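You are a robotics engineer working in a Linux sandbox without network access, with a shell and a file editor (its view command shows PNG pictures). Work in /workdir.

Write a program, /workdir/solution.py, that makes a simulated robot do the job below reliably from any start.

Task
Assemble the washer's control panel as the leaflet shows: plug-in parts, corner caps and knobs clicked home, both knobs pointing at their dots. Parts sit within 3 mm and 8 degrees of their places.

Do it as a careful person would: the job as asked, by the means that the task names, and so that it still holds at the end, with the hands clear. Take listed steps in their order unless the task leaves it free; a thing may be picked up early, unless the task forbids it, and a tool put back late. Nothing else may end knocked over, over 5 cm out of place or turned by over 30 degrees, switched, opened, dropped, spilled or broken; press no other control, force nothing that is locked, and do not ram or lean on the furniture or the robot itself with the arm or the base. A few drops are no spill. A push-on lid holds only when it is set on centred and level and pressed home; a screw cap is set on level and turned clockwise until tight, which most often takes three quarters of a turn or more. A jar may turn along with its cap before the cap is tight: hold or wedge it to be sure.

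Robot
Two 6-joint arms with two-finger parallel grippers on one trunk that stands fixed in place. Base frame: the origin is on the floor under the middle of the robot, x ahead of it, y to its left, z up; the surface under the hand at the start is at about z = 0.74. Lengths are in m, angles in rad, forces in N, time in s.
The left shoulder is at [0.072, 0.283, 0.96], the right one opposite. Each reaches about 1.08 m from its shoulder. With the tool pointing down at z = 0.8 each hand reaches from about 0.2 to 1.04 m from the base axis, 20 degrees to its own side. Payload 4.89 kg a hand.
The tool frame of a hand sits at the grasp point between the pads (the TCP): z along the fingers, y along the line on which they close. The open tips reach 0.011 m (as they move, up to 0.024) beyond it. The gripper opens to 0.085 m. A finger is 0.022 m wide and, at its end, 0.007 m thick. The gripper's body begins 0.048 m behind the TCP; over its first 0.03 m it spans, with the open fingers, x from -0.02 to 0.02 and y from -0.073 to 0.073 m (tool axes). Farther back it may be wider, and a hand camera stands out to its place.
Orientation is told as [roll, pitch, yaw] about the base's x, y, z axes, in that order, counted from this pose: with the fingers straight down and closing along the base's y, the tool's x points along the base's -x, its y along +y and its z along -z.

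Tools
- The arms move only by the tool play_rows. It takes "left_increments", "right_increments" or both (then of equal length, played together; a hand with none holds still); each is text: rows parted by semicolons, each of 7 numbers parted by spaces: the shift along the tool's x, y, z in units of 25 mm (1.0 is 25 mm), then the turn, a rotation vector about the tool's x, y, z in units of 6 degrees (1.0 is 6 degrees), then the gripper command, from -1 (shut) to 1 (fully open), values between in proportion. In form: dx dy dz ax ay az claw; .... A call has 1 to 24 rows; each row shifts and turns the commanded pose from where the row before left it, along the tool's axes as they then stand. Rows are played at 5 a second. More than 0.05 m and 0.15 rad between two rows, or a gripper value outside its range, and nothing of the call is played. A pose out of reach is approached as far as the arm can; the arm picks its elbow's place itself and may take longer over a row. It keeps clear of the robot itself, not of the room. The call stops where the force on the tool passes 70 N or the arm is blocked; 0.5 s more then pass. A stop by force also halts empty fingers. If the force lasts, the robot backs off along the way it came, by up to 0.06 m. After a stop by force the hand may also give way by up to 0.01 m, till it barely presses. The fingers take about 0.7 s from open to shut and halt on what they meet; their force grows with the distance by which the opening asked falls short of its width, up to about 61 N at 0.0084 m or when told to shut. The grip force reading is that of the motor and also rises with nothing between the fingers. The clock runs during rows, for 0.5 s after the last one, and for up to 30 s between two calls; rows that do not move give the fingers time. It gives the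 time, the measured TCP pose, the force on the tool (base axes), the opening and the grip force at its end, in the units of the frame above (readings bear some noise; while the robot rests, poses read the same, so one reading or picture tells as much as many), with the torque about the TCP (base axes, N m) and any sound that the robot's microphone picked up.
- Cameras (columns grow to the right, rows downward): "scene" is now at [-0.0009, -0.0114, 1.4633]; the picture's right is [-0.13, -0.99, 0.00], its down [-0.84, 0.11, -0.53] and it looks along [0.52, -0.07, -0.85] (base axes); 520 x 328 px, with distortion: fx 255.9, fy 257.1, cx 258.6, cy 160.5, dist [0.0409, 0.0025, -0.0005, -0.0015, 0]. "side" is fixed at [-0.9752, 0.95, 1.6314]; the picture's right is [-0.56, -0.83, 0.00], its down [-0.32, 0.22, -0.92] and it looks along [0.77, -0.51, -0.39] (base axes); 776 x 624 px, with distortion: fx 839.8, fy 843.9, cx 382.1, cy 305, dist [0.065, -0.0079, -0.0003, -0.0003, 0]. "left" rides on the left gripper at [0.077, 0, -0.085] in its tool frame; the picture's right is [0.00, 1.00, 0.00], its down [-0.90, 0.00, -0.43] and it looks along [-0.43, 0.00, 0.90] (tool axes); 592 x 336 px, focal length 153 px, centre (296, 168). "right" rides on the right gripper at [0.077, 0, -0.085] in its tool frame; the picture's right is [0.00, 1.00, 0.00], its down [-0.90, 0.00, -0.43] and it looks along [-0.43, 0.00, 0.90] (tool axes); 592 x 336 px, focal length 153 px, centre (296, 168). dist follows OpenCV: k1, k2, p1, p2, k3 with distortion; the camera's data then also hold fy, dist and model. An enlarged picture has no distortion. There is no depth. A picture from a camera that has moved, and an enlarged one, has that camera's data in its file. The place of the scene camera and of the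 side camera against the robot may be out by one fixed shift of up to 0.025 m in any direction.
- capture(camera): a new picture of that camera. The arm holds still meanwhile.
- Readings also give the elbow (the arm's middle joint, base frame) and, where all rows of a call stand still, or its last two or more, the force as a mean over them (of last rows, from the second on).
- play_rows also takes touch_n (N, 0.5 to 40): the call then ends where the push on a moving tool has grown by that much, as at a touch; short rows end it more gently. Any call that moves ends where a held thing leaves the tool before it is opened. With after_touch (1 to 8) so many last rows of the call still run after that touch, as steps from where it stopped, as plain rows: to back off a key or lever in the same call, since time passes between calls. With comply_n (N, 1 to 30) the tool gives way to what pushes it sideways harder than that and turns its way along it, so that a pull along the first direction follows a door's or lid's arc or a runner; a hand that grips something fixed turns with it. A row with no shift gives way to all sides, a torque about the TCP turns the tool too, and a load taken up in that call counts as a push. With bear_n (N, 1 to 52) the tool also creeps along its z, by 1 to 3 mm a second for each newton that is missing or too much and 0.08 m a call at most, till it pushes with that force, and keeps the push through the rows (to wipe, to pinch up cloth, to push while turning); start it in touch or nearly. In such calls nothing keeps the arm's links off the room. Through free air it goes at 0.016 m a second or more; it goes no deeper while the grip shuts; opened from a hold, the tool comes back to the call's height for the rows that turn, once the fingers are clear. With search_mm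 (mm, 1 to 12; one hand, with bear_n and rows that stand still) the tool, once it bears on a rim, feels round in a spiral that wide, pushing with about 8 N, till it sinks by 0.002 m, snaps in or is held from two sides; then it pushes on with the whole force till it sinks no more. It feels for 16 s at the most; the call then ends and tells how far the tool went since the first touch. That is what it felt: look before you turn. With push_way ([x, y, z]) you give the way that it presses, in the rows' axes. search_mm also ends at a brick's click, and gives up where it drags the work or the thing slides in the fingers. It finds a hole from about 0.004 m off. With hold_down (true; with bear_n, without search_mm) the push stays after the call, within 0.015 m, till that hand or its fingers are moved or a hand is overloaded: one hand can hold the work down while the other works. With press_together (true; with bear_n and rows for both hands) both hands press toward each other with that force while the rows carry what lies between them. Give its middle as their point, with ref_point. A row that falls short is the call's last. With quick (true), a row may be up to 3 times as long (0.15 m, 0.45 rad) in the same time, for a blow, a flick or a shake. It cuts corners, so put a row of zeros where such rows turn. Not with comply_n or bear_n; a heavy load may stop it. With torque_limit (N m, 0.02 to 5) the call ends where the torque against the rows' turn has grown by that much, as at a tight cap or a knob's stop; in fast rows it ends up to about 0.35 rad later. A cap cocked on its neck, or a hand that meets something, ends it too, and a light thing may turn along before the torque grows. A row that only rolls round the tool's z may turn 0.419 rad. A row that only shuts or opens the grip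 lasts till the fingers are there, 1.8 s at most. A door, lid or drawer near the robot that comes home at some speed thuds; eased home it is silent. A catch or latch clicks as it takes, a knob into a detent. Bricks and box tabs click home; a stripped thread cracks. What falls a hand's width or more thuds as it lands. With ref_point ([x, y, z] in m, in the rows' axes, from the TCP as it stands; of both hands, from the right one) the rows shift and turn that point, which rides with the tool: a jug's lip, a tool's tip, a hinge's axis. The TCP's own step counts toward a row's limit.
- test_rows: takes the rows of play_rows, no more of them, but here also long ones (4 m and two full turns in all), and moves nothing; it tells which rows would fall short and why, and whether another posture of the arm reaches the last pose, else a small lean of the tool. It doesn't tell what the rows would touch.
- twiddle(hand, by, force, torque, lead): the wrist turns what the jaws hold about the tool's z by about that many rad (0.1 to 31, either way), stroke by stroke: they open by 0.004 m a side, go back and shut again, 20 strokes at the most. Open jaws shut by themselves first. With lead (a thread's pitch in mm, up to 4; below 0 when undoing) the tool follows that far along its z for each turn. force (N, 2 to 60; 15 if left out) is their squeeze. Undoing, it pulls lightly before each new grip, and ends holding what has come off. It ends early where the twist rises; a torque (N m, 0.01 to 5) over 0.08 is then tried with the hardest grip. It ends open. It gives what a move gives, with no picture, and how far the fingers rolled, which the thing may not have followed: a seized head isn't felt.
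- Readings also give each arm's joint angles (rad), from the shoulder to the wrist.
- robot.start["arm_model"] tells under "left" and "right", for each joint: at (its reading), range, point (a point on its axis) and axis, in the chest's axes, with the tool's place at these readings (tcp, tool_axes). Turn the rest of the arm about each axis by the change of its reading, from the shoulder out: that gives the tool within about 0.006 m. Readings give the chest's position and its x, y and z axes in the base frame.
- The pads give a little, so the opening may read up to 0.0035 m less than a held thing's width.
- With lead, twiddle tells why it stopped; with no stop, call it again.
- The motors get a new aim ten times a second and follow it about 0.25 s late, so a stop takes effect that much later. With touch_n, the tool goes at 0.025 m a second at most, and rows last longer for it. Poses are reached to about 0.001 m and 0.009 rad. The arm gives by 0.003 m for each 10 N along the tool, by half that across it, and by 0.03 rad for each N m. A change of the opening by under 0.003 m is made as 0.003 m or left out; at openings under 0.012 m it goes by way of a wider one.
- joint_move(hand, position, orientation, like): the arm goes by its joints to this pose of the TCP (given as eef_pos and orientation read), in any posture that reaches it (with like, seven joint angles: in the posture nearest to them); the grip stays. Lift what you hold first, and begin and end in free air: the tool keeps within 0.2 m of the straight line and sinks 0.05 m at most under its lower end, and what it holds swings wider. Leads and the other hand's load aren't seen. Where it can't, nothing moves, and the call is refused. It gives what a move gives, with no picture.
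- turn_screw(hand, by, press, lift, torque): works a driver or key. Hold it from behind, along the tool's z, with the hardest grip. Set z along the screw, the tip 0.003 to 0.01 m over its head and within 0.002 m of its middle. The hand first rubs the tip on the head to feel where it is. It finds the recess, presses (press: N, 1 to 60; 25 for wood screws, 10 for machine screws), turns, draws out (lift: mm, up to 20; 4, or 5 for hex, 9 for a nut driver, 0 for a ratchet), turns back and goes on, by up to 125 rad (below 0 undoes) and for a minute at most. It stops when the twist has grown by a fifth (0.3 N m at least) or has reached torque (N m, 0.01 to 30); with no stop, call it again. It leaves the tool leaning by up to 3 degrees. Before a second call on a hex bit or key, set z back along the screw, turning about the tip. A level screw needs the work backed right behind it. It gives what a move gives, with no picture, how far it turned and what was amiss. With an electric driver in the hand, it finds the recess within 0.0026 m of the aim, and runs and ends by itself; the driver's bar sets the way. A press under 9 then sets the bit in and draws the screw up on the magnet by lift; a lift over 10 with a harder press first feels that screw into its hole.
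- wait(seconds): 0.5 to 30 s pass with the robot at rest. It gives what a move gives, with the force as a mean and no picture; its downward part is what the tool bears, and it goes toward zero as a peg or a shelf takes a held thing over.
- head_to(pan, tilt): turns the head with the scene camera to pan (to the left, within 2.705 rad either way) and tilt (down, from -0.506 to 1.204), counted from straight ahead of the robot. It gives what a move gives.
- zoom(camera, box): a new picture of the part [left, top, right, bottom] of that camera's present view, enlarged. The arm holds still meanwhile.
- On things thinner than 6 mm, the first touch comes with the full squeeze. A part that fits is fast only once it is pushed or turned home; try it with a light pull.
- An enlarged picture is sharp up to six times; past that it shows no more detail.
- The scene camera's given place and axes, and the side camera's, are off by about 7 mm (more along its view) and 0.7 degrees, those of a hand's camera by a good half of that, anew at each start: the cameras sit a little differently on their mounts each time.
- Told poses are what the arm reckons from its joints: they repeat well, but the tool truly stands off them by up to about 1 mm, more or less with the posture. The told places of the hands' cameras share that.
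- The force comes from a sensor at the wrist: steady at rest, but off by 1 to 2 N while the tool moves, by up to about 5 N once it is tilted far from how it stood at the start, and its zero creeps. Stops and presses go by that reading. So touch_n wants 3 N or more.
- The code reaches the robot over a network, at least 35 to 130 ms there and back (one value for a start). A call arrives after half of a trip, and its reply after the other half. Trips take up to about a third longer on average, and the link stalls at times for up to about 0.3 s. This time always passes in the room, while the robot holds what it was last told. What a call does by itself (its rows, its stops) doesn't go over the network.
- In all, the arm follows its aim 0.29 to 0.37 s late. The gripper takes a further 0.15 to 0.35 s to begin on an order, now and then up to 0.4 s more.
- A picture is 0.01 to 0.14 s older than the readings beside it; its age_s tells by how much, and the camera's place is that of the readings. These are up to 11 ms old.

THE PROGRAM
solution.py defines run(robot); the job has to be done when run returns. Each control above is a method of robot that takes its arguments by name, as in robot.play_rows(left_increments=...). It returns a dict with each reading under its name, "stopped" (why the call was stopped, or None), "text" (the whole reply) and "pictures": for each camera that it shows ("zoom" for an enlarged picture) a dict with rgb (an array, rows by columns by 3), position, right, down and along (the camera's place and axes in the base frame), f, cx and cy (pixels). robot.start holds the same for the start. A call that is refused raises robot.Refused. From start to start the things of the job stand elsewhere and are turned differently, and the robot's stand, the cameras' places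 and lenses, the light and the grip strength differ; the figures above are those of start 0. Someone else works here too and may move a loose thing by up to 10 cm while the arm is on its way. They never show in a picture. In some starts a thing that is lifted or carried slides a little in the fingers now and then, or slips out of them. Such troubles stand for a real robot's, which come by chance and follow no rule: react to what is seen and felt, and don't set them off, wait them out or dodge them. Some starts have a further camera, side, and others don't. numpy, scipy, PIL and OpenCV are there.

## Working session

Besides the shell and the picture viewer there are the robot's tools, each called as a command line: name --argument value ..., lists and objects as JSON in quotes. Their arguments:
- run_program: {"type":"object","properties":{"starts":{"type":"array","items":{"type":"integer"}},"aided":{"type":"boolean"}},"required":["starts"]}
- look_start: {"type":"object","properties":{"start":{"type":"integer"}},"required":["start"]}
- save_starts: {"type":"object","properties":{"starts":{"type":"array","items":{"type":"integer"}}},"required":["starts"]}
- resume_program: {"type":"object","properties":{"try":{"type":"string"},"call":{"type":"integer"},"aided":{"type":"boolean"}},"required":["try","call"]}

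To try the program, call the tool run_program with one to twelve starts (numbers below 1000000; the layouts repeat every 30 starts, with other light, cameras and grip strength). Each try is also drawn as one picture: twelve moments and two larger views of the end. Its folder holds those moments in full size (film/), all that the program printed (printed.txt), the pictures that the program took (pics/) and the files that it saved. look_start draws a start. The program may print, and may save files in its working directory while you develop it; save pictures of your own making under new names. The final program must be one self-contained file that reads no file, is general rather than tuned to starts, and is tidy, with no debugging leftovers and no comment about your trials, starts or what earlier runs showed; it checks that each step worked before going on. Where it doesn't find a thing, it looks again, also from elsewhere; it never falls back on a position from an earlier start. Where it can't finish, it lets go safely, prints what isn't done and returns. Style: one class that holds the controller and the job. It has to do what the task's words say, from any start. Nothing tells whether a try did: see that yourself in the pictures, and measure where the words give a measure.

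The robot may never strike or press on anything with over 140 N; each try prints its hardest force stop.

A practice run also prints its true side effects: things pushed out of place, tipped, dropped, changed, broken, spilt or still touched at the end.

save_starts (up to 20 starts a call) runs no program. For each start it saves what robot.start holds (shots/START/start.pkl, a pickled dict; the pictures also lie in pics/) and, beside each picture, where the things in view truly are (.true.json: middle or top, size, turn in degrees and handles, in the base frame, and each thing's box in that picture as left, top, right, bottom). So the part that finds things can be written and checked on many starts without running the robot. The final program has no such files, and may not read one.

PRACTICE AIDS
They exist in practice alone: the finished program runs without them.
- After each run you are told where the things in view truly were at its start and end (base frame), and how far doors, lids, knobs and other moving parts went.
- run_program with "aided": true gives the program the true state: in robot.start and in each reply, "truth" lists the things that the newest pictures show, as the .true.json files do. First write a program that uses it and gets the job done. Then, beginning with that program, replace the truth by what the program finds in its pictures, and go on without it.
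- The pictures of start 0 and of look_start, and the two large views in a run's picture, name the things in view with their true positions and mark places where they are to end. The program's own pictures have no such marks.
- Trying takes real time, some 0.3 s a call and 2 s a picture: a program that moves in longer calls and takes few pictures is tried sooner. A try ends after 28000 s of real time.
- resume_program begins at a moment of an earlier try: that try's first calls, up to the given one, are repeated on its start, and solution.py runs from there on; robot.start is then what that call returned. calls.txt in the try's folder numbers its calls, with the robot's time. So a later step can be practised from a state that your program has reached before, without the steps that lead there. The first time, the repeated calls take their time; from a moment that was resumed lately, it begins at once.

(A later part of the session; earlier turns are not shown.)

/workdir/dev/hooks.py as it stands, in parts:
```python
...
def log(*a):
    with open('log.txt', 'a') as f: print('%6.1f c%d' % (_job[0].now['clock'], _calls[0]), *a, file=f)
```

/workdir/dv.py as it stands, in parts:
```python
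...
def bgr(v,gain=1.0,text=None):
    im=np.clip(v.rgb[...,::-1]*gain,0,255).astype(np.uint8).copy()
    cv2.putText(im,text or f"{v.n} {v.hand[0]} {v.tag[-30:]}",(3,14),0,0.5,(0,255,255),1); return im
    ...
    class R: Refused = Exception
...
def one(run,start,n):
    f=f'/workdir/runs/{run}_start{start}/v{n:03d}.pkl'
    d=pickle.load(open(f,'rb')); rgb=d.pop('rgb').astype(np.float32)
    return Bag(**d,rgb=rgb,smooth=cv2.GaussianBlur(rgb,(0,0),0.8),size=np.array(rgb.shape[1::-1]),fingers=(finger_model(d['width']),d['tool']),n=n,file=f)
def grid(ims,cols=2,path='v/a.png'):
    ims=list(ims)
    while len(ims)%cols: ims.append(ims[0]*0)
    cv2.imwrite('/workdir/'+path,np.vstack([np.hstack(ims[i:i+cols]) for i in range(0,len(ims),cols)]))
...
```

```bash
cd /workdir && cat > slips.py <<'E'
import glob,re,numpy as np,sys
for f in sorted(glob.glob('runs/0[2-9]*_start*/log.txt')):
    lines=open(f).read().split('\n')
    try: mot={int(l.split()[0]):l.split() for l in open(f.replace('log','motion'))}
    except Exception: continue
    plan=None
    for i,l in enumerate(lines):
        if 'PLAN' in l: plan=l
        if 'left the tool' in l and plan:
            c=int(re.search(r' c(\d+)',l).group(1)); m=mot.get(c)
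            name,style=re.search(r'PLAN (.*?) (plumb|tipping|odd|leaning)',plan).groups()
            nums=lambda s:[np.array(x.split(),float) for x in re.findall(r'\[([-\d. e+]+)\]',s)]
            a=nums(plan); nxt=next((x for x in lines[i:] if 'PLAN '+name in x),None)
            at=np.array(m[9:12],float)*1000
            land=nums(nxt)[0] if nxt else None
            print(f[5:8],f.split('start')[1][:-8].ljust(3),name[:12].ljust(12),style.ljust(7),'from',a[0][:2].round(),'to',a[2].round(),'slip at',at.round(),'thud' if 'thud' in l else '    ','landed',None if land is None else (land.round(),int(np.hypot(*(land-at)[:2]))))
E
python3 slips.py | sed 's/array//; s/\. / /g; s/\.,/,/g; s/\.\]/]/g' | cut -c1-170; sed -n '/^12[4-6] /p' runs/038_start135/motion.txt | cut -c1-170
```

```text
020 41  buzzer       plumb   from [794   5] to [ 664 -222  752] slip at [ 664 -222  854]      landed (([ 705, -260,  740]), 56)
020 41  display      tipping from [666 381] to [653 372 740] slip at [667 373 789]      landed (([629, 351, 740]), 44)
020 41  display      tipping from [666 381] to [653 372 740] slip at [667 373 789]      landed (([629, 351, 740]), 44)
020 44  orange relay plumb   from [542 299] to [497  24 752] slip at [510 104 855]      landed (([512, 146, 760]), 42)
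020 44  orange relay odd     from [512 146] to [410 216 748] slip at [485 174 857]      landed (([519, 152, 762]), 40)
020 47  fuse         plumb   from [600 483] to [520 -60 752] slip at [519 -60 797]      landed (([498, -64, 762]), 21)
024 54  white button plumb   from [ 699 -292] to [591  73 758] slip at [615  -8 864]      landed (([640, -87, 740]), 82)
024 55  display      plumb   from [398  55] to [ 543 -117  752] slip at [501 -68 860]      landed (([439,   8, 740]), 98)
024 55  display      tipping from [319 -18] to [327 -31 740] slip at [333 -26 868] thud landed None
024 56  white button plumb   from [ 646 -247] to [472  43 758] slip at [ 558 -101  862] thud landed (([ 598, -174,  750]), 82)
024 59  yellow relay plumb   from [400 170] to [615 106 752] slip at [572 119 855]      landed (([486, 143, 740]), 89)
024 59  orange relay plumb   from [441 295] to [644 -78 752] slip at [587  25 855]      landed (([551,  95, 748]), 78)
024 59  white button plumb   from [ 747 -382] to [592   2 758] slip at [ 637 -111  865]      landed (([ 673, -193,  739]), 88)
024 59  white button odd     from [ 673 -193] to [ 693 -233  740] slip at [ 694 -233  818]      landed (([ 690, -234,  740]), 3)
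024 60  fuse         plumb   from [681 187] to [ 499 -127  752] slip at [601  46 854]      landed (([645, 120, 740]), 86)
025 85  white button plumb   from [ 516 -431] to [ 486 -136  758] slip at [ 506 -332  864]      landed (([ 492, -491,  740]), 159)
029 102 orange relay plumb   from [377 176] to [ 565 -128  752] slip at [ 566 -127  854]      landed (([579, -99, 758]), 31)
029 102 fuse         tipping from [498 148] to [521 159 740] slip at [503 174 860] thud landed (([594, 256, 746]), 122)
029 102 corner cap   tipping from [ 478 -295] to [ 482 -302  748] slip at [ 489 -313  854]      landed (([ 495, -303,  748]), 12)
029 102 corner cap   tipping from [ 485 -297] to [ 483 -305  740] slip at [ 499 -320  792]      landed None
030 94  corner cap   tipping from [359 149] to [439 157 753] slip at [379 146 858]      landed (([372, 184, 756]), 38)
031 104 display      plumb   from [414 197] to [527  80 752] slip at [486 122 861]      landed (([389, 131, 752]), 97)
031 106 orange relay plumb   from [492 368] to [529   8 752] slip at [529   8 854]      landed (([554,  68, 766]), 65)
031 109 display      tipping from [323 249] to [447 224 740] slip at [455 235 866]      landed (([461, 201, 767]), 34)
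031 109 display      odd     from [477 326] to [437 246 771] slip at [450 245 796]      landed (([438, 227, 771]), 21)
031 109 red button   plumb   from [582  62] to [428 100 758] slip at [455  94 863]      landed (([543,  70, 740]), 91)
031 109 fascia       plumb   from [380  13] to [454   9 780] slip at [344  11 864]      landed (([357,  24, 750]), 18)
031 112 buzzer       plumb   from [472 389] to [575 -14 752] slip at [575 -14 797]      landed (([574, -14, 753]), 1)
031 112 white button plumb   from [ 680 -248] to [555 127 758] slip at [617 -59 864]      landed (([ 647, -147,  740]), 93)
038 126 yellow relay plumb   from [640 131] to [566  21 752] slip at [576  36 853] thud landed (([597,  64, 740]), 34)
038 131 fascia       plumb   from [504 -76] to [ 670 -101  780] slip at [ 551 -100  854]      landed (([526, -87, 740]), 27)
038 132 orange relay tipping from [366 182] to [375 177 740] slip at [382 162 857]      landed (([312, 254, 750]), 115)
038 132 buzzer       plumb   from [643 -35] to [ 530 -184  752] slip at [ 530 -184  852]      landed (([ 526, -186,  758]), 4)
038 132 knob         plumb   from [ 569 -273] to [ 560 -164  784] slip at [ 563 -202  847]      landed (([ 413, -363,  740]), 219)
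038 133 blue relay   plumb   from [589  42] to [486 119 752] slip at [520  92 855]      landed (([574,  77, 748]), 55)
038 135 orange relay tipping from [387 329] to [380 260 740] slip at [379 243 846] thud landed None
124 208.4 left 0.36988 0.30587 0.76753 0.0 0.8378 -2.1814 0.3699 0.3059 0.7662 -0.003 0.836 -2.185 1.7 0.9 0.3 0.02 0
125 214.0 left 0.36988 0.30587 0.76753 0.0 0.8378 -2.1814 0.3779 0.2528 0.8574 0.419 -0.63 0.754 2.1 1.8 -0.8 0.02 0
126 215.5 left 0.3774 0.25212 0.858 0.4132 -0.6343 0.7592 0.3786 0.2431 0.8456 0.007 -0.731 1.47 2.1 1.3 -0.1 0.0 1
```

```bash
cd /workdir && cat > slips2.py <<'E'
import glob,re,numpy as np
from scipy.spatial.transform import Rotation
for f in sorted(glob.glob('runs/0[2-9]*_start*/log.txt')):
    lines=open(f).read().split('\n')
    try: mot={int(l.split()[0]):l.split() for l in open(f.replace('log','motion'))}
    except Exception: continue
    plan=None
    for i,l in enumerate(lines):
        if 'PLAN' in l: plan=l
        if 'left the tool' in l and plan and 'tipping' in plan:
            c=int(re.search(r' c(\d+)',l).group(1)); m=mot.get(c)
            name=re.search(r'PLAN (.*?) tipping',plan).group(1)
            nums=lambda s:[np.array(x.split(),float) for x in re.findall(r'\[([-\d. e+]+)\]',s)]
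            nxt=next((x for x in lines[i:] if 'PLAN '+name in x),None)
            at=np.array(m[9:12],float)*1000; R=Rotation.from_euler('xyz',np.array(m[12:15],float)).as_matrix()@np.diag([-1,1,-1])
            d=(nums(nxt)[0]-at)[:2].round() if nxt else None
            print(f[5:8],f.split('start')[1][:-8],name,'z',int(at[2]),'fingers point',R[:,2].round(2),'went',d,re.search(r'row \d+',l).group(0))
E
python3 slips2.py; python3 - <<'E'
from dv import *
ims=[cv2.imread(f) for f in sorted(glob.glob('runs/038_start135/film/*.png'))[3:5]]
print(sorted(glob.glob('runs/038_start135/film/*.png'))[3:5])
grid([cv2.resize(i,(592,373)) for i in ims]+[cv2.resize(bgr(one('038',135,n)),(592,373)) for n in (48,50)])
E
```

```text
020 41 display z 788 fingers point [-0.82 -0.07 -0.57] went [-38. -23.] row 21
020 41 display z 788 fingers point [-0.82 -0.07 -0.57] went [-38. -23.] row 21
024 55 display z 867 fingers point [-0.43 -0.21 -0.88] went None row 11
029 102 fuse z 860 fingers point [-0.04 -0.74 -0.67] went [92. 82.] row 6
029 102 corner cap z 854 fingers point [-0.39  0.7  -0.6 ] went [ 6. 10.] row 18
029 102 corner cap z 791 fingers point [-0.6   0.57 -0.56] went None row 23
030 94 corner cap z 858 fingers point [ 0.33  0.32 -0.89] went [-7. 38.] row 7
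031 109 display z 866 fingers point [ 0.46 -0.28 -0.84] went [  6. -34.] row 19
038 132 orange relay z 856 fingers point [-0.26  0.63 -0.73] went [-70.  92.] row 20
038 135 orange relay z 845 fingers point [ 0.06  0.66 -0.74] went None row 5
['runs/038_start135/film/03_146s.png', 'runs/038_start135/film/04_207s.png']
```

View /workdir/v/a.png

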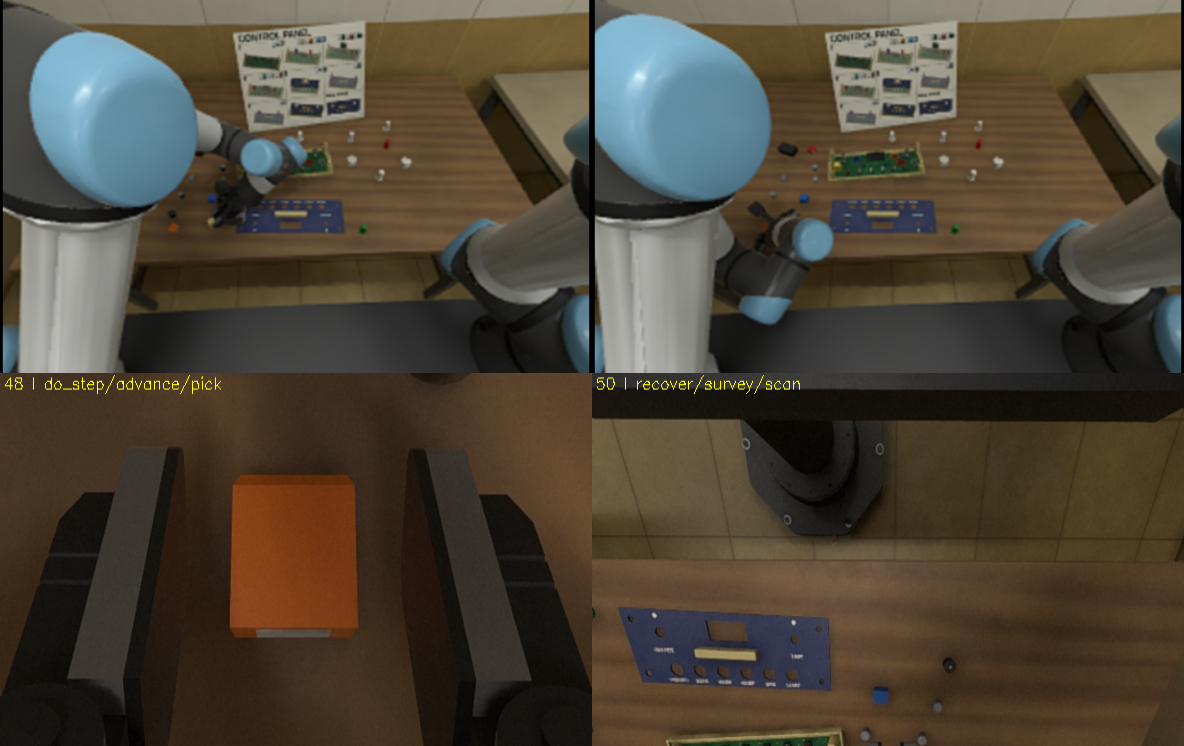

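```bash
cd /workdir && awk '$1>500 && $1<900' runs/038_start132/log.txt | grep -E "inspect|PLAN|TROUBLE|gripped|put|snap|pick" | cut -c1-175 | head -24; python3 - <<'E'
from dv import *
import re
n=int(re.search(r'inspect buzzer (\d+)',open('runs/038_start132/log.txt').read()).group(1))
grid([bgr(one('038',132,k)) for k in (n,n+1)]+[bgr(one('038',134,k)) for k in (78,82)])
E
```

```text
 502.9 c289 gripped 0.018 50.6 [0.0, -0.9, 0.2]
 505.5 c291 TROUBLE buzzer it slipped out of the fingers
 547.0 c313 inspect buzzer 104 3 0.64 [ 525.7 -186.7  758.1] [19.5 57.5 87.7] [ 532. -183.  762.]
 547.0 c313 TROUBLE buzzer no arm can take it from where it is
 595.7 c332 inspect buzzer 112 3 0.57 [ 525.6 -186.2  757.7] [-32.5  42.3 -19. ] [ 532. -183.  762.]
 595.7 c332 TROUBLE buzzer no arm can take it from where it is
 644.9 c351 inspect buzzer 120 3 0.51 [ 525.7 -186.1  757.6] [-1.5 55.1 45.4] [ 532. -183.  762.]
 644.9 c351 TROUBLE buzzer no arm can take it from where it is
 696.4 c372 inspect buzzer 128 3 0.54 [ 525.7 -186.4  758.1] [-50.2  26.1 -64.5] [ 532. -183.  762.]
 696.4 c372 TROUBLE buzzer no arm can take it from where it is
 746.5 c393 inspect buzzer 136 3 0.61 [ 525.5 -186.5  758.2] [-5.3 55.5 42.7] [ 532. -183.  762.]
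 746.5 c393 TROUBLE buzzer no arm can take it from where it is
 794.8 c412 inspect buzzer 144 3 0.66 [ 525.5 -186.5  758.2] [25.5 56.9 95.7] [ 532. -183.  762.]
 794.8 c412 PLAN buzzer odd right [ 525.5 -186.5  758.2] [25.5 56.9 95.7] -> [ 483.9 -327.4  749.1] [41.3 92.2 79.9] score 27.9 w 18.1 +5.4
 807.0 c414 pick 147 0.65 113 [-0.   0.1 -0.1] [-0.3  1.3  1. ] 0.024
 813.6 c418 gripped 0.018 51.1 [-0.4, -0.6, -0.9]
 818.7 c420 put True [-0.2 -1.1  0.7] [-0.   0.2 -0.3] 0.018 [-0.9, -3.1, 4.5]
 836.0 c429 PLAN fuse tipping left [497.8 148.4 745.5] [ 12.4 121.1 121.1] -> [520.  219.1 740. ] [-0.   0.  78.3] score 16.0 w 22.0 +9.0
 843.3 c432 pick 151 0.87 176 [ 0.2  0.  -0.3] [ 0.  -0.1 -0. ] 0.0312
 848.6 c435 gripped 0.022 50.6 [1.1, -2.5, 1.2]
 856.2 c437 put True [ 0.3 -0.2  0.2] [-0.1 -0.1 -0.4] 0.022 [1.5, -0.2, -1.5]
 861.2 c442 PLAN fuse plumb right [520.  219.7 740. ] [ 0.   0.  77.9] -> [ 536.3 -142.5  752.3] [ -0.   -0.  -95.2] score 6.4 w 22.0 +9.0
 878.2 c448 pick 154 0.93 238 [-0.  -0.4  0. ] [0.  0.  0.1] 0.0315
 883.5 c451 gripped 0.022 50.8 [0.2, -0.5, -0.6]
```

View /workdir/v/a.png

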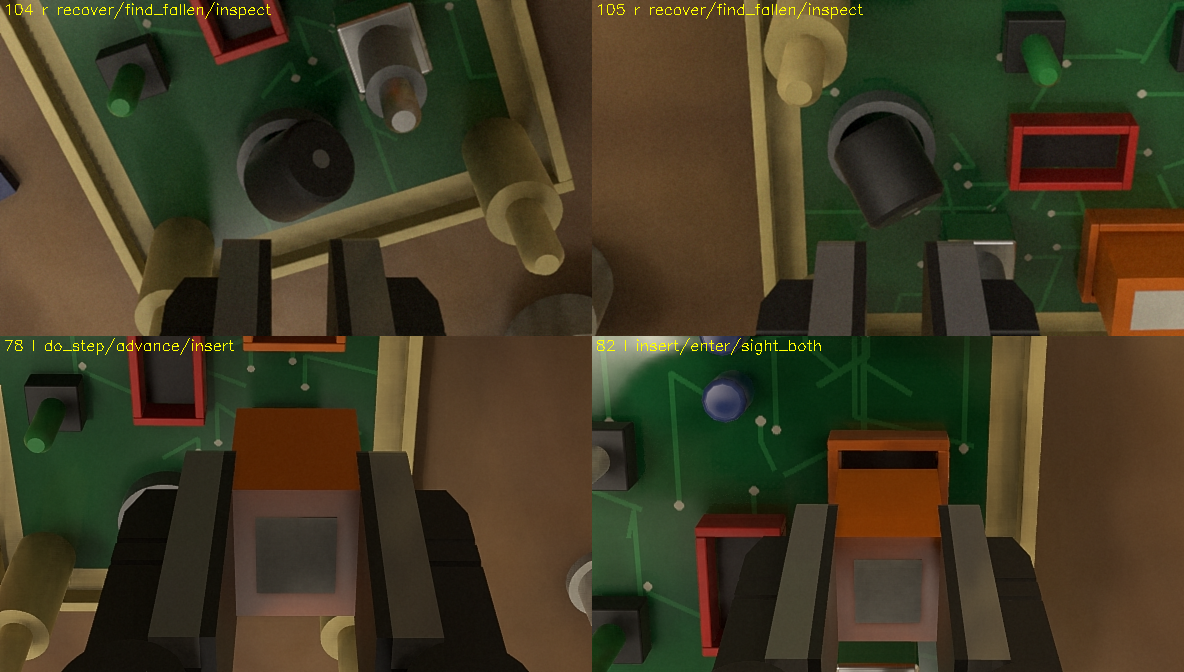

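```bash
cd /workdir && cat build.sh && wc -l src/*.py && cat src/p5_control.py
```

```text
#!/bin/bash
# build.sh: the final program; build.sh dev [devfile...]: with hooks and logs
cd /workdir
if [ $# -gt 0 ]; then shift; cat src/p[0-9]_*.py dev/hooks.py "$@" > solution.py
else cat src/p[0-9]_*.py | grep -v -E '^\s*log\(|#dev$' > solution.py; fi
python3 -c "import ast;ast.parse(open('/workdir/solution.py').read())" && wc -l solution.py
  131 src/p1_shapes.py
  134 src/p2_models.py
  473 src/p3_vision.py
  193 src/p4_arm.py
  298 src/p5_control.py
  539 src/p6_job.py
 1768 total


class PanelAssembler:
    """Assembles the control panel, by the hand cameras and the wrist's force."""

    def __init__(self, robot):
        self.robot, self.now = robot, robot.start
        chest = np.array(self.now["chest position"])
        self.base = {hand: chest + self.now["arm_model"][hand]["point"][0] for hand in ("left", "right")}
        self.aim = {hand: self.tool(hand) for hand in self.base}
        self.opening = {hand: FULL_WIDTH for hand in self.base}
        self.mount = {hand: np.eye(4) for hand in self.base}
        self.offsets = {hand: [] for hand in self.base}  # of the cameras' told places against the arms' readings
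        self.cruise = TABLE_Z + 0.27  # the height that all of a travelling hand stays above
        self.board = self.leaflet = self.fascia = None  # poses; the fascia's while it lies on the table
        self.seated, self.loose = [], []  # the parts in their seats, and the blobs on the table
        self.awkward = []  # where parts lay that no arm could take
        self.ground = None  # the outline round the things as they first lay, where the table is known to be
        self.portraits = {}  # pictures of the board and the fascia as they should be, by the plate's paint
        self.active, self.load, self.clicked = "right", None, False
        self.bumps = self.setbacks = 0  # stops in free air, and failures since the last part was seated
        self.latest = self.haven = None  # the latest move, and the pose on the table to which its part may go back
        self.random = np.random.default_rng(0)

    # ------------------------------------------------------------ moving

    def tool(self, hand):
        T = pose(self.now[hand + "_eef_pos"])
        T[:3, :3] = Rotation.from_euler("xyz", self.now[hand + "_orientation"]).as_matrix()
        return T @ DOWN

    def play(self, hand, poses, **options):
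        """Lead the tool through the poses; gives why it stopped early, or None."""
        claw = 2 * self.opening[hand] / FULL_WIDTH - 1
        for first in range(0, len(poses), 24):
            rows, aim = [], self.aim[hand]
            for T in poses[first:first + 24]:
                step, aim = inverse(aim) @ T, T
                row = (*step[:3, 3] / 0.025, *turn_of(step) / np.radians(6), claw)
                rows.append(" ".join(f"{value:.6f}" for value in row))
            self.now, self.aim[hand] = self.robot.play_rows(**{hand + "_increments": ";".join(rows)}, **options), aim
            self.clicked |= "snap" in self.now.get("heard", "")
            if self.now.get('heard') or self.now['stopped']: log('    ~', self.now.get('heard'), (self.now['stopped'] or '').replace('the force on the tool changed by as much as was asked; the commanded pose now lies on the row\'s line, as far along as the tool got', 'TOUCH'))  #dev
            stopped, load = self.now["stopped"] or "", self.load
            if stopped:
                self.aim[hand] = self.tool(hand)
            if load and ("left the tool" in stopped or self.now[load.hand + "_grip_width"] < load.kind.size.min() / 2):
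                self.load = None
                raise RuntimeError("it slipped out of the fingers")
            if stopped:
                return stopped
        return None

    def move(self, hand, *stations):
        """Go through free air from station to station, and make sure of the last one."""
        for _ in range(3):
            legs = zip((self.aim[hand], *stations), stations)
            poses = [T for A, B in legs for T in between(self.base[hand], A, B)]
            stopped = self.play(hand, poses + poses[-1:])
            there, stations = self.tool(hand), stations[-1:]
            miss, twist = np.abs(there - poses[-1])[:3, 3].max(), np.linalg.norm(turn_of(inverse(there) @ poses[-1]))
            if not stopped and miss < 1.5 * MM and twist < 0.015:
                return
            self.aim[hand] = there
            if stopped:
                self.bumps, self.cruise = self.bumps + 1, self.cruise + 0.02
            if stopped or miss > 0.02:
                break
        if stopped or miss > 3 * MM or twist > 0.04:
            raise RuntimeError(f"the {hand} arm did not get there ({stopped or 'it fell short'})")

    def trim(self, hand, T, goal):
        """Step what rides with the tool from T to the goal, by the arm's smallest steps; says whether it was there."""
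        steps = np.repeat([MM, np.radians(0.5)], 3)
        error = np.r_[goal[:3, 3] - T[:3, 3], turn_of(goal @ inverse(T))] / steps
        count = np.where(np.abs(error) < (0.58, 0.58, 1.5, 1.0, 1.0, 0.8), 0.0, error.round())
        if count.any():
            poses = between(self.base[hand], self.aim[hand], nudged(self.aim[hand], count * steps))
            if self.play(hand, poses + poses[-1:]):
                raise RuntimeError(f"the {hand} arm was stopped ({self.now['stopped']})")
        return not count.any()

    def lower(self, hand, depth, force=4.0, stride=4 * MM, way=-UP):
        """Sink by this much at most, until the push has grown by force; says whether it has."""
        start, count = self.aim[hand], int(np.ceil(depth / stride))
        stopped = self.play(hand, [shift(*way * depth * (i + 1) / count) @ start for i in range(count)], touch_n=force)
        if stopped or "out of reach" in self.now["text"]:
            self.aim[hand] = shift(*way * ((self.tool(hand) - start)[:3, 3] @ way)) @ start
        return bool(stopped)

    def outfit(self, hand, load):
        """The boxes of a gripper and of what it holds."""
        if not load or load.hand != hand:
            return hand_boxes(self.opening[hand])
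        corners = apply(load.held, load.kind.cloud)
        return np.vstack([hand_boxes(load.width), [[corners.min(0), corners.max(0)]]])

    def route(self, hand, goal, start=None, load=None):
        """Stations that lead up, across and down to the goal clear of everything, or None."""
        base, boxes, points = self.base[hand], self.outfit(hand, load or self.load), self.obstacles()
        start = self.aim[hand] if start is None else start

        def lifted(T):
            return shift(z=max(0.0, height - lowest(boxes, T))) @ T

        for height, bend in product(self.cruise + np.array([0.0, 0.04, 0.1, 0.17, 0.24]), (0.0, -0.1, 0.1, -0.2)):
            A, B = lifted(start), lifted(goal)
            path = between(base, A, B, 0.042)
            if bend:
                M = shift(bend) @ path[len(path) // 2]
                path = between(base, A, M, 0.042) + between(base, M, B, 0.042)
            if all(room(base, lifted(T), boxes, points) > 0.01 for T in path):
                return [A, *map(lifted, path), goal]
        return None

    def travel(self, hand, goal):
        self.park("left" if hand == "right" else "right")
        self.active = hand
        stations = self.route(hand, goal)
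        if not stations:
            raise RuntimeError(f"the {hand} arm has no clear way")
        self.move(hand, *stations)

    def park(self, hand):
        base = self.base[hand]
        rest = tool_pose(base, np.array([0.36, base[1] * 1.55, TABLE_Z + 0.33]), -UP, 0.0)
        if np.linalg.norm(self.aim[hand][:3, 3] - rest[:3, 3]) > 0.02:
            self.move(hand, *self.route(hand, rest) or [rest])

    def grip(self, hand, width):
        self.opening[hand] = min(width, FULL_WIDTH)
        self.play(hand, [self.aim[hand]] * 2)
        return self.now[hand + "_grip_width"]

    # ------------------------------------------------------------ looking

    def look(self, hand, point=None, radius=0.02):
        """An enlarged picture round a point or, without one, of all that the fingers leave free."""
        box = np.array([127.0, 0.0, 465.0, 192.0])
        if point is not None:
            x, y, depth = apply(inverse(self.tool(hand) @ LENS @ self.mount[hand]), point)
            half = FRAME / 2 * np.clip(2 * FOCAL * radius / depth / FRAME[1], 1 / 6, 0.9)
            middle = np.clip(FRAME / 2 + FOCAL * np.array([x, y]) / depth, half, FRAME - half)
            box = np.r_[middle - half, middle + half]
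        shot = self.robot.zoom(camera=hand, box=[float(edge) for edge in box])["pictures"]["zoom"]
        told, rgb = pose(shot["position"]), shot["rgb"].astype(np.float32)
        told[:3, :3] = Rotation.from_matrix(np.c_[shot["right"], shot["down"], shot["along"]]).as_matrix()
        self.offsets[hand].append((told @ inverse(LENS) - self.tool(hand))[:3, 3])
        told = shift(*-np.mean(self.offsets[hand], axis=0)) @ told
        tool = told @ inverse(LENS)
        return Bag(hand=hand, camera=told @ self.mount[hand], tool=tool, f=shot["f"], size=np.array(rgb.shape[1::-1]),
                   centre=np.array([shot["cx"], shot["cy"]]) - 0.5, rgb=rgb, smooth=cv2.GaussianBlur(rgb, (0, 0), 0.8),
                   fingers=(finger_model(self.now[hand + "_grip_width"]), tool))

    def stand_over(self, hand, point, distance, headings, angles=(10, 25), lean=0):
        """Bring the camera to where it sees the point from this far; of the headings the first that will do."""
        base, boxes, points = self.base[hand], self.outfit(hand, self.load), self.obstacles()
        for heading in headings:
            for angle in np.radians(angles):
                sight = LENS[:3, 3] + distance * np.array([-np.sin(angle), 0, np.cos(angle)])
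                T = shift(*point) @ spin("z", heading) @ spin("y", lean) @ DOWN @ shift(*-sight)
                if room(base, T, boxes, points) > 0.015 and self.route(hand, T):
                    self.travel(hand, T)
                    return True
        return False

    def scene(self):
        """The models of the things whose poses are known."""
        placed = [(BOARD, self.board), (LEAFLET, self.leaflet), (FASCIA, self.fascia)]
        placed += [(done.kind, self.board @ done.seat) for done in self.seated]
        return [(thing, T) for thing, T in placed if T is not None]

    def models(self, but=None):
        return [(thing.model, T) for thing, T in self.scene() if thing is not but]

    def obstacles(self):
        points = [np.zeros((1, 3))] + [apply(T, thing.cloud) for thing, T in self.scene()]
        if self.leaflet is not None:
            points.append(BACKDROP + (self.leaflet[0, 3] + 0.22, 0, TABLE_Z))
        return np.vstack(points + [blob.cloud for blob in self.loose])

    def hands_for(self, place):
        """Both hands, the one better placed for it first."""
        def strain(hand):
            away = np.linalg.norm((place - self.base[hand])[:2])
            return away + 10 * max(0.34 - away, 0.0) - 0.1 * (hand == self.active)
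        return sorted(self.base, key=strain)

    def overlook(self, place, height=0.42):
        """Bring a camera over the place, looking away from the robot as that shows no glare; gives its hand."""
        for headings in ((0, -30, 30), (-60, 60, -100, 100)):
            for lean, angles in ((0, (12, 22)), (25, (12, 22)), (-25, (-13, -3, 6))):
                for hand in self.hands_for(place):
                    if self.stand_over(hand, place, height, headings, angles, lean):
                        return hand
        return None

    def face(self):
        """What shows of the panel from above: the thing and its pose on the board."""
        return (BOARD, np.eye(4)) if self.vacant(FASCIA) else (FASCIA, FASCIA.seats[0])

    def vacant(self, part):
        return [seat for seat in part.seats if all(np.abs(done.seat - seat)[:3, 3].max() > MM for done in self.seated)]

    def find_board(self):
        thing, seat = self.face()
        places = [(0.52, 0.0), (0.78, 0.0), (0.35, 0.0), (0.55, -0.3), (0.55, 0.3)]
        for place in places if self.board is None else [self.board[:2, 3], *places]:
            hand = self.overlook(np.r_[place, TABLE_Z], 0.45)
            found = hand and find_plate(self.look(hand), thing, TABLE_Z + seat[2, 3])
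            if found and found.share > 0.4:
                self.board = found.pose @ inverse(seat)
                return
        if self.board is None:
            raise RuntimeError("the control board was not found")

    def find_leaflet(self):
        for beyond, aside in ((0.15, 0.0), (0.22, -0.15), (0.22, 0.15)):
            place = self.board[:3, 3] + (beyond, aside, 0)
            hand = self.overlook(place, 0.47)
            found = hand and find_leaflet(self.look(hand), place + (0.05, 0, 0))
            if found and found.share > 0.55 and found.count > 45:
                self.leaflet, self.cruise = found.pose, TABLE_Z + 0.08
                return
        self.cruise = TABLE_Z + 0.08

    def calibrate(self, hand):
        """Learn how the camera sits on its mount, from views of the board from all sides."""
        sightings = []
        for heading, lean, aside in ((-150, 0, 0), (-75, 0, 0), (0, 0, -0.11), (0, -20, 0), (0, 0, 0.11), (75, 0, 0),
                                     (150, 0, 0)):
            place = self.board[:3, 3] + (0, aside, 0)
            if self.stand_over(hand, place, 0.26, (heading, heading + 20, heading - 20), lean=lean):
                view = self.look(hand)
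                guess = sweep(view, BOARD.model, [self.board @ spin("z", a) for a in (-2, 0, 2)], radius=0.02)[0][1]
                found = fit([view], BOARD.model, guess, leeway=(0.01,) * 3 + (0.02,) * 3, reaches=(6, 4, 3))
                if found.share > 0.35:
                    sightings.append((view, found.pose))
        if len(sightings) < 3:
            raise RuntimeError(f"the {hand} camera did not see the board well")
        for scale in (20.0, 1.5, 1.0):
            sets = [match(outline(view, BOARD.model, T), T, 3) for view, T in sightings]

            def residuals(x):
                board, change = nudged(self.board, x[:6]), pose(x[6:9], x[9:])
                return np.concatenate([misses(edges, board, edges.view.camera @ change) for edges in sets])

            x = solve(residuals, np.concatenate([edges.weight for edges in sets]), FLAT + (0.01,) * 6, scale)
            self.board, change = nudged(self.board, x[:6]), pose(x[6:9], x[9:])
            self.mount[hand] = self.mount[hand] @ change
            for view, _ in sightings:
                view.camera = view.camera @ change
            sightings = [(view, self.board) for view, _ in sightings]

    def scan(self, hand):
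        """Bring what is known of the loose things up to date, as far as the camera sees from here."""
        view = self.look(hand)
        if self.fascia is None and self.vacant(FASCIA):
            found = find_plate(view, FASCIA)
            self.fascia = found.pose if found.share > 0.55 else None
        seen, in_view = blobs(view, [view.fingers, *self.models()])
        self.loose = seen + [old for old in self.loose if not in_view(old.place)
                             and all(np.linalg.norm(old.place - new.place) > 0.015 for new in seen)]
        if self.fascia is not None:  # a view that shows only an end of it takes that for loose things
            self.loose = [blob for blob in self.loose if fascia_gap(self.fascia, blob.place[None]) > 0]

    def lookouts(self, rows=(-0.2, 0.08), columns=(-0.37, 0.0, 0.37)):
        """Places round the board that between them show the table, in a good order."""
        order = 1 if self.active == "right" else -1
        return [self.board[:3, 3] + (beyond, aside, 0) for index, aside in enumerate(columns[::order])
                for beyond in rows[::(-1) ** index]]

    def survey(self, places):
        for place in places:
            hand = self.overlook(place)
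            if hand:
                self.scan(hand)

    def portrait(self, hand, thing, T):
        """A picture of the board or the fascia, with the plate's pose as it shows there."""
        view = self.look(hand, T[:3, 3], 0.11)
        found = refit(view, thing.model, T, self.models(but=thing))
        view.plate, view.stand = found.pose if found.share > 0.3 else T, inverse(T) @ self.aim[hand]
        return view

    def portray(self, thing, T):
        """Pictures of the board or the fascia from three sides."""
        views = []
        for hand in sorted(self.base, key=lambda hand: hand != self.active):
            self.opening[hand], side = FULL_WIDTH, 0.11 * np.sign(self.aim[hand][1, 3] - T[1, 3] + 1e-6)
            for aside in ((0, side, 0), (0.09, 0, 0), (0, -side, 0), (-0.06, 0, 0)):
                place = T[:3, 3] + aside
                if len(views) < 3 and any(self.stand_over(hand, place, 0.25, (0, -30, 30), (12, 24, 33), lean)
                                          for lean in (0, 25)):
                    views.append(self.portrait(hand, thing, T))
            if len(views) > 1:
                break
        return views
```

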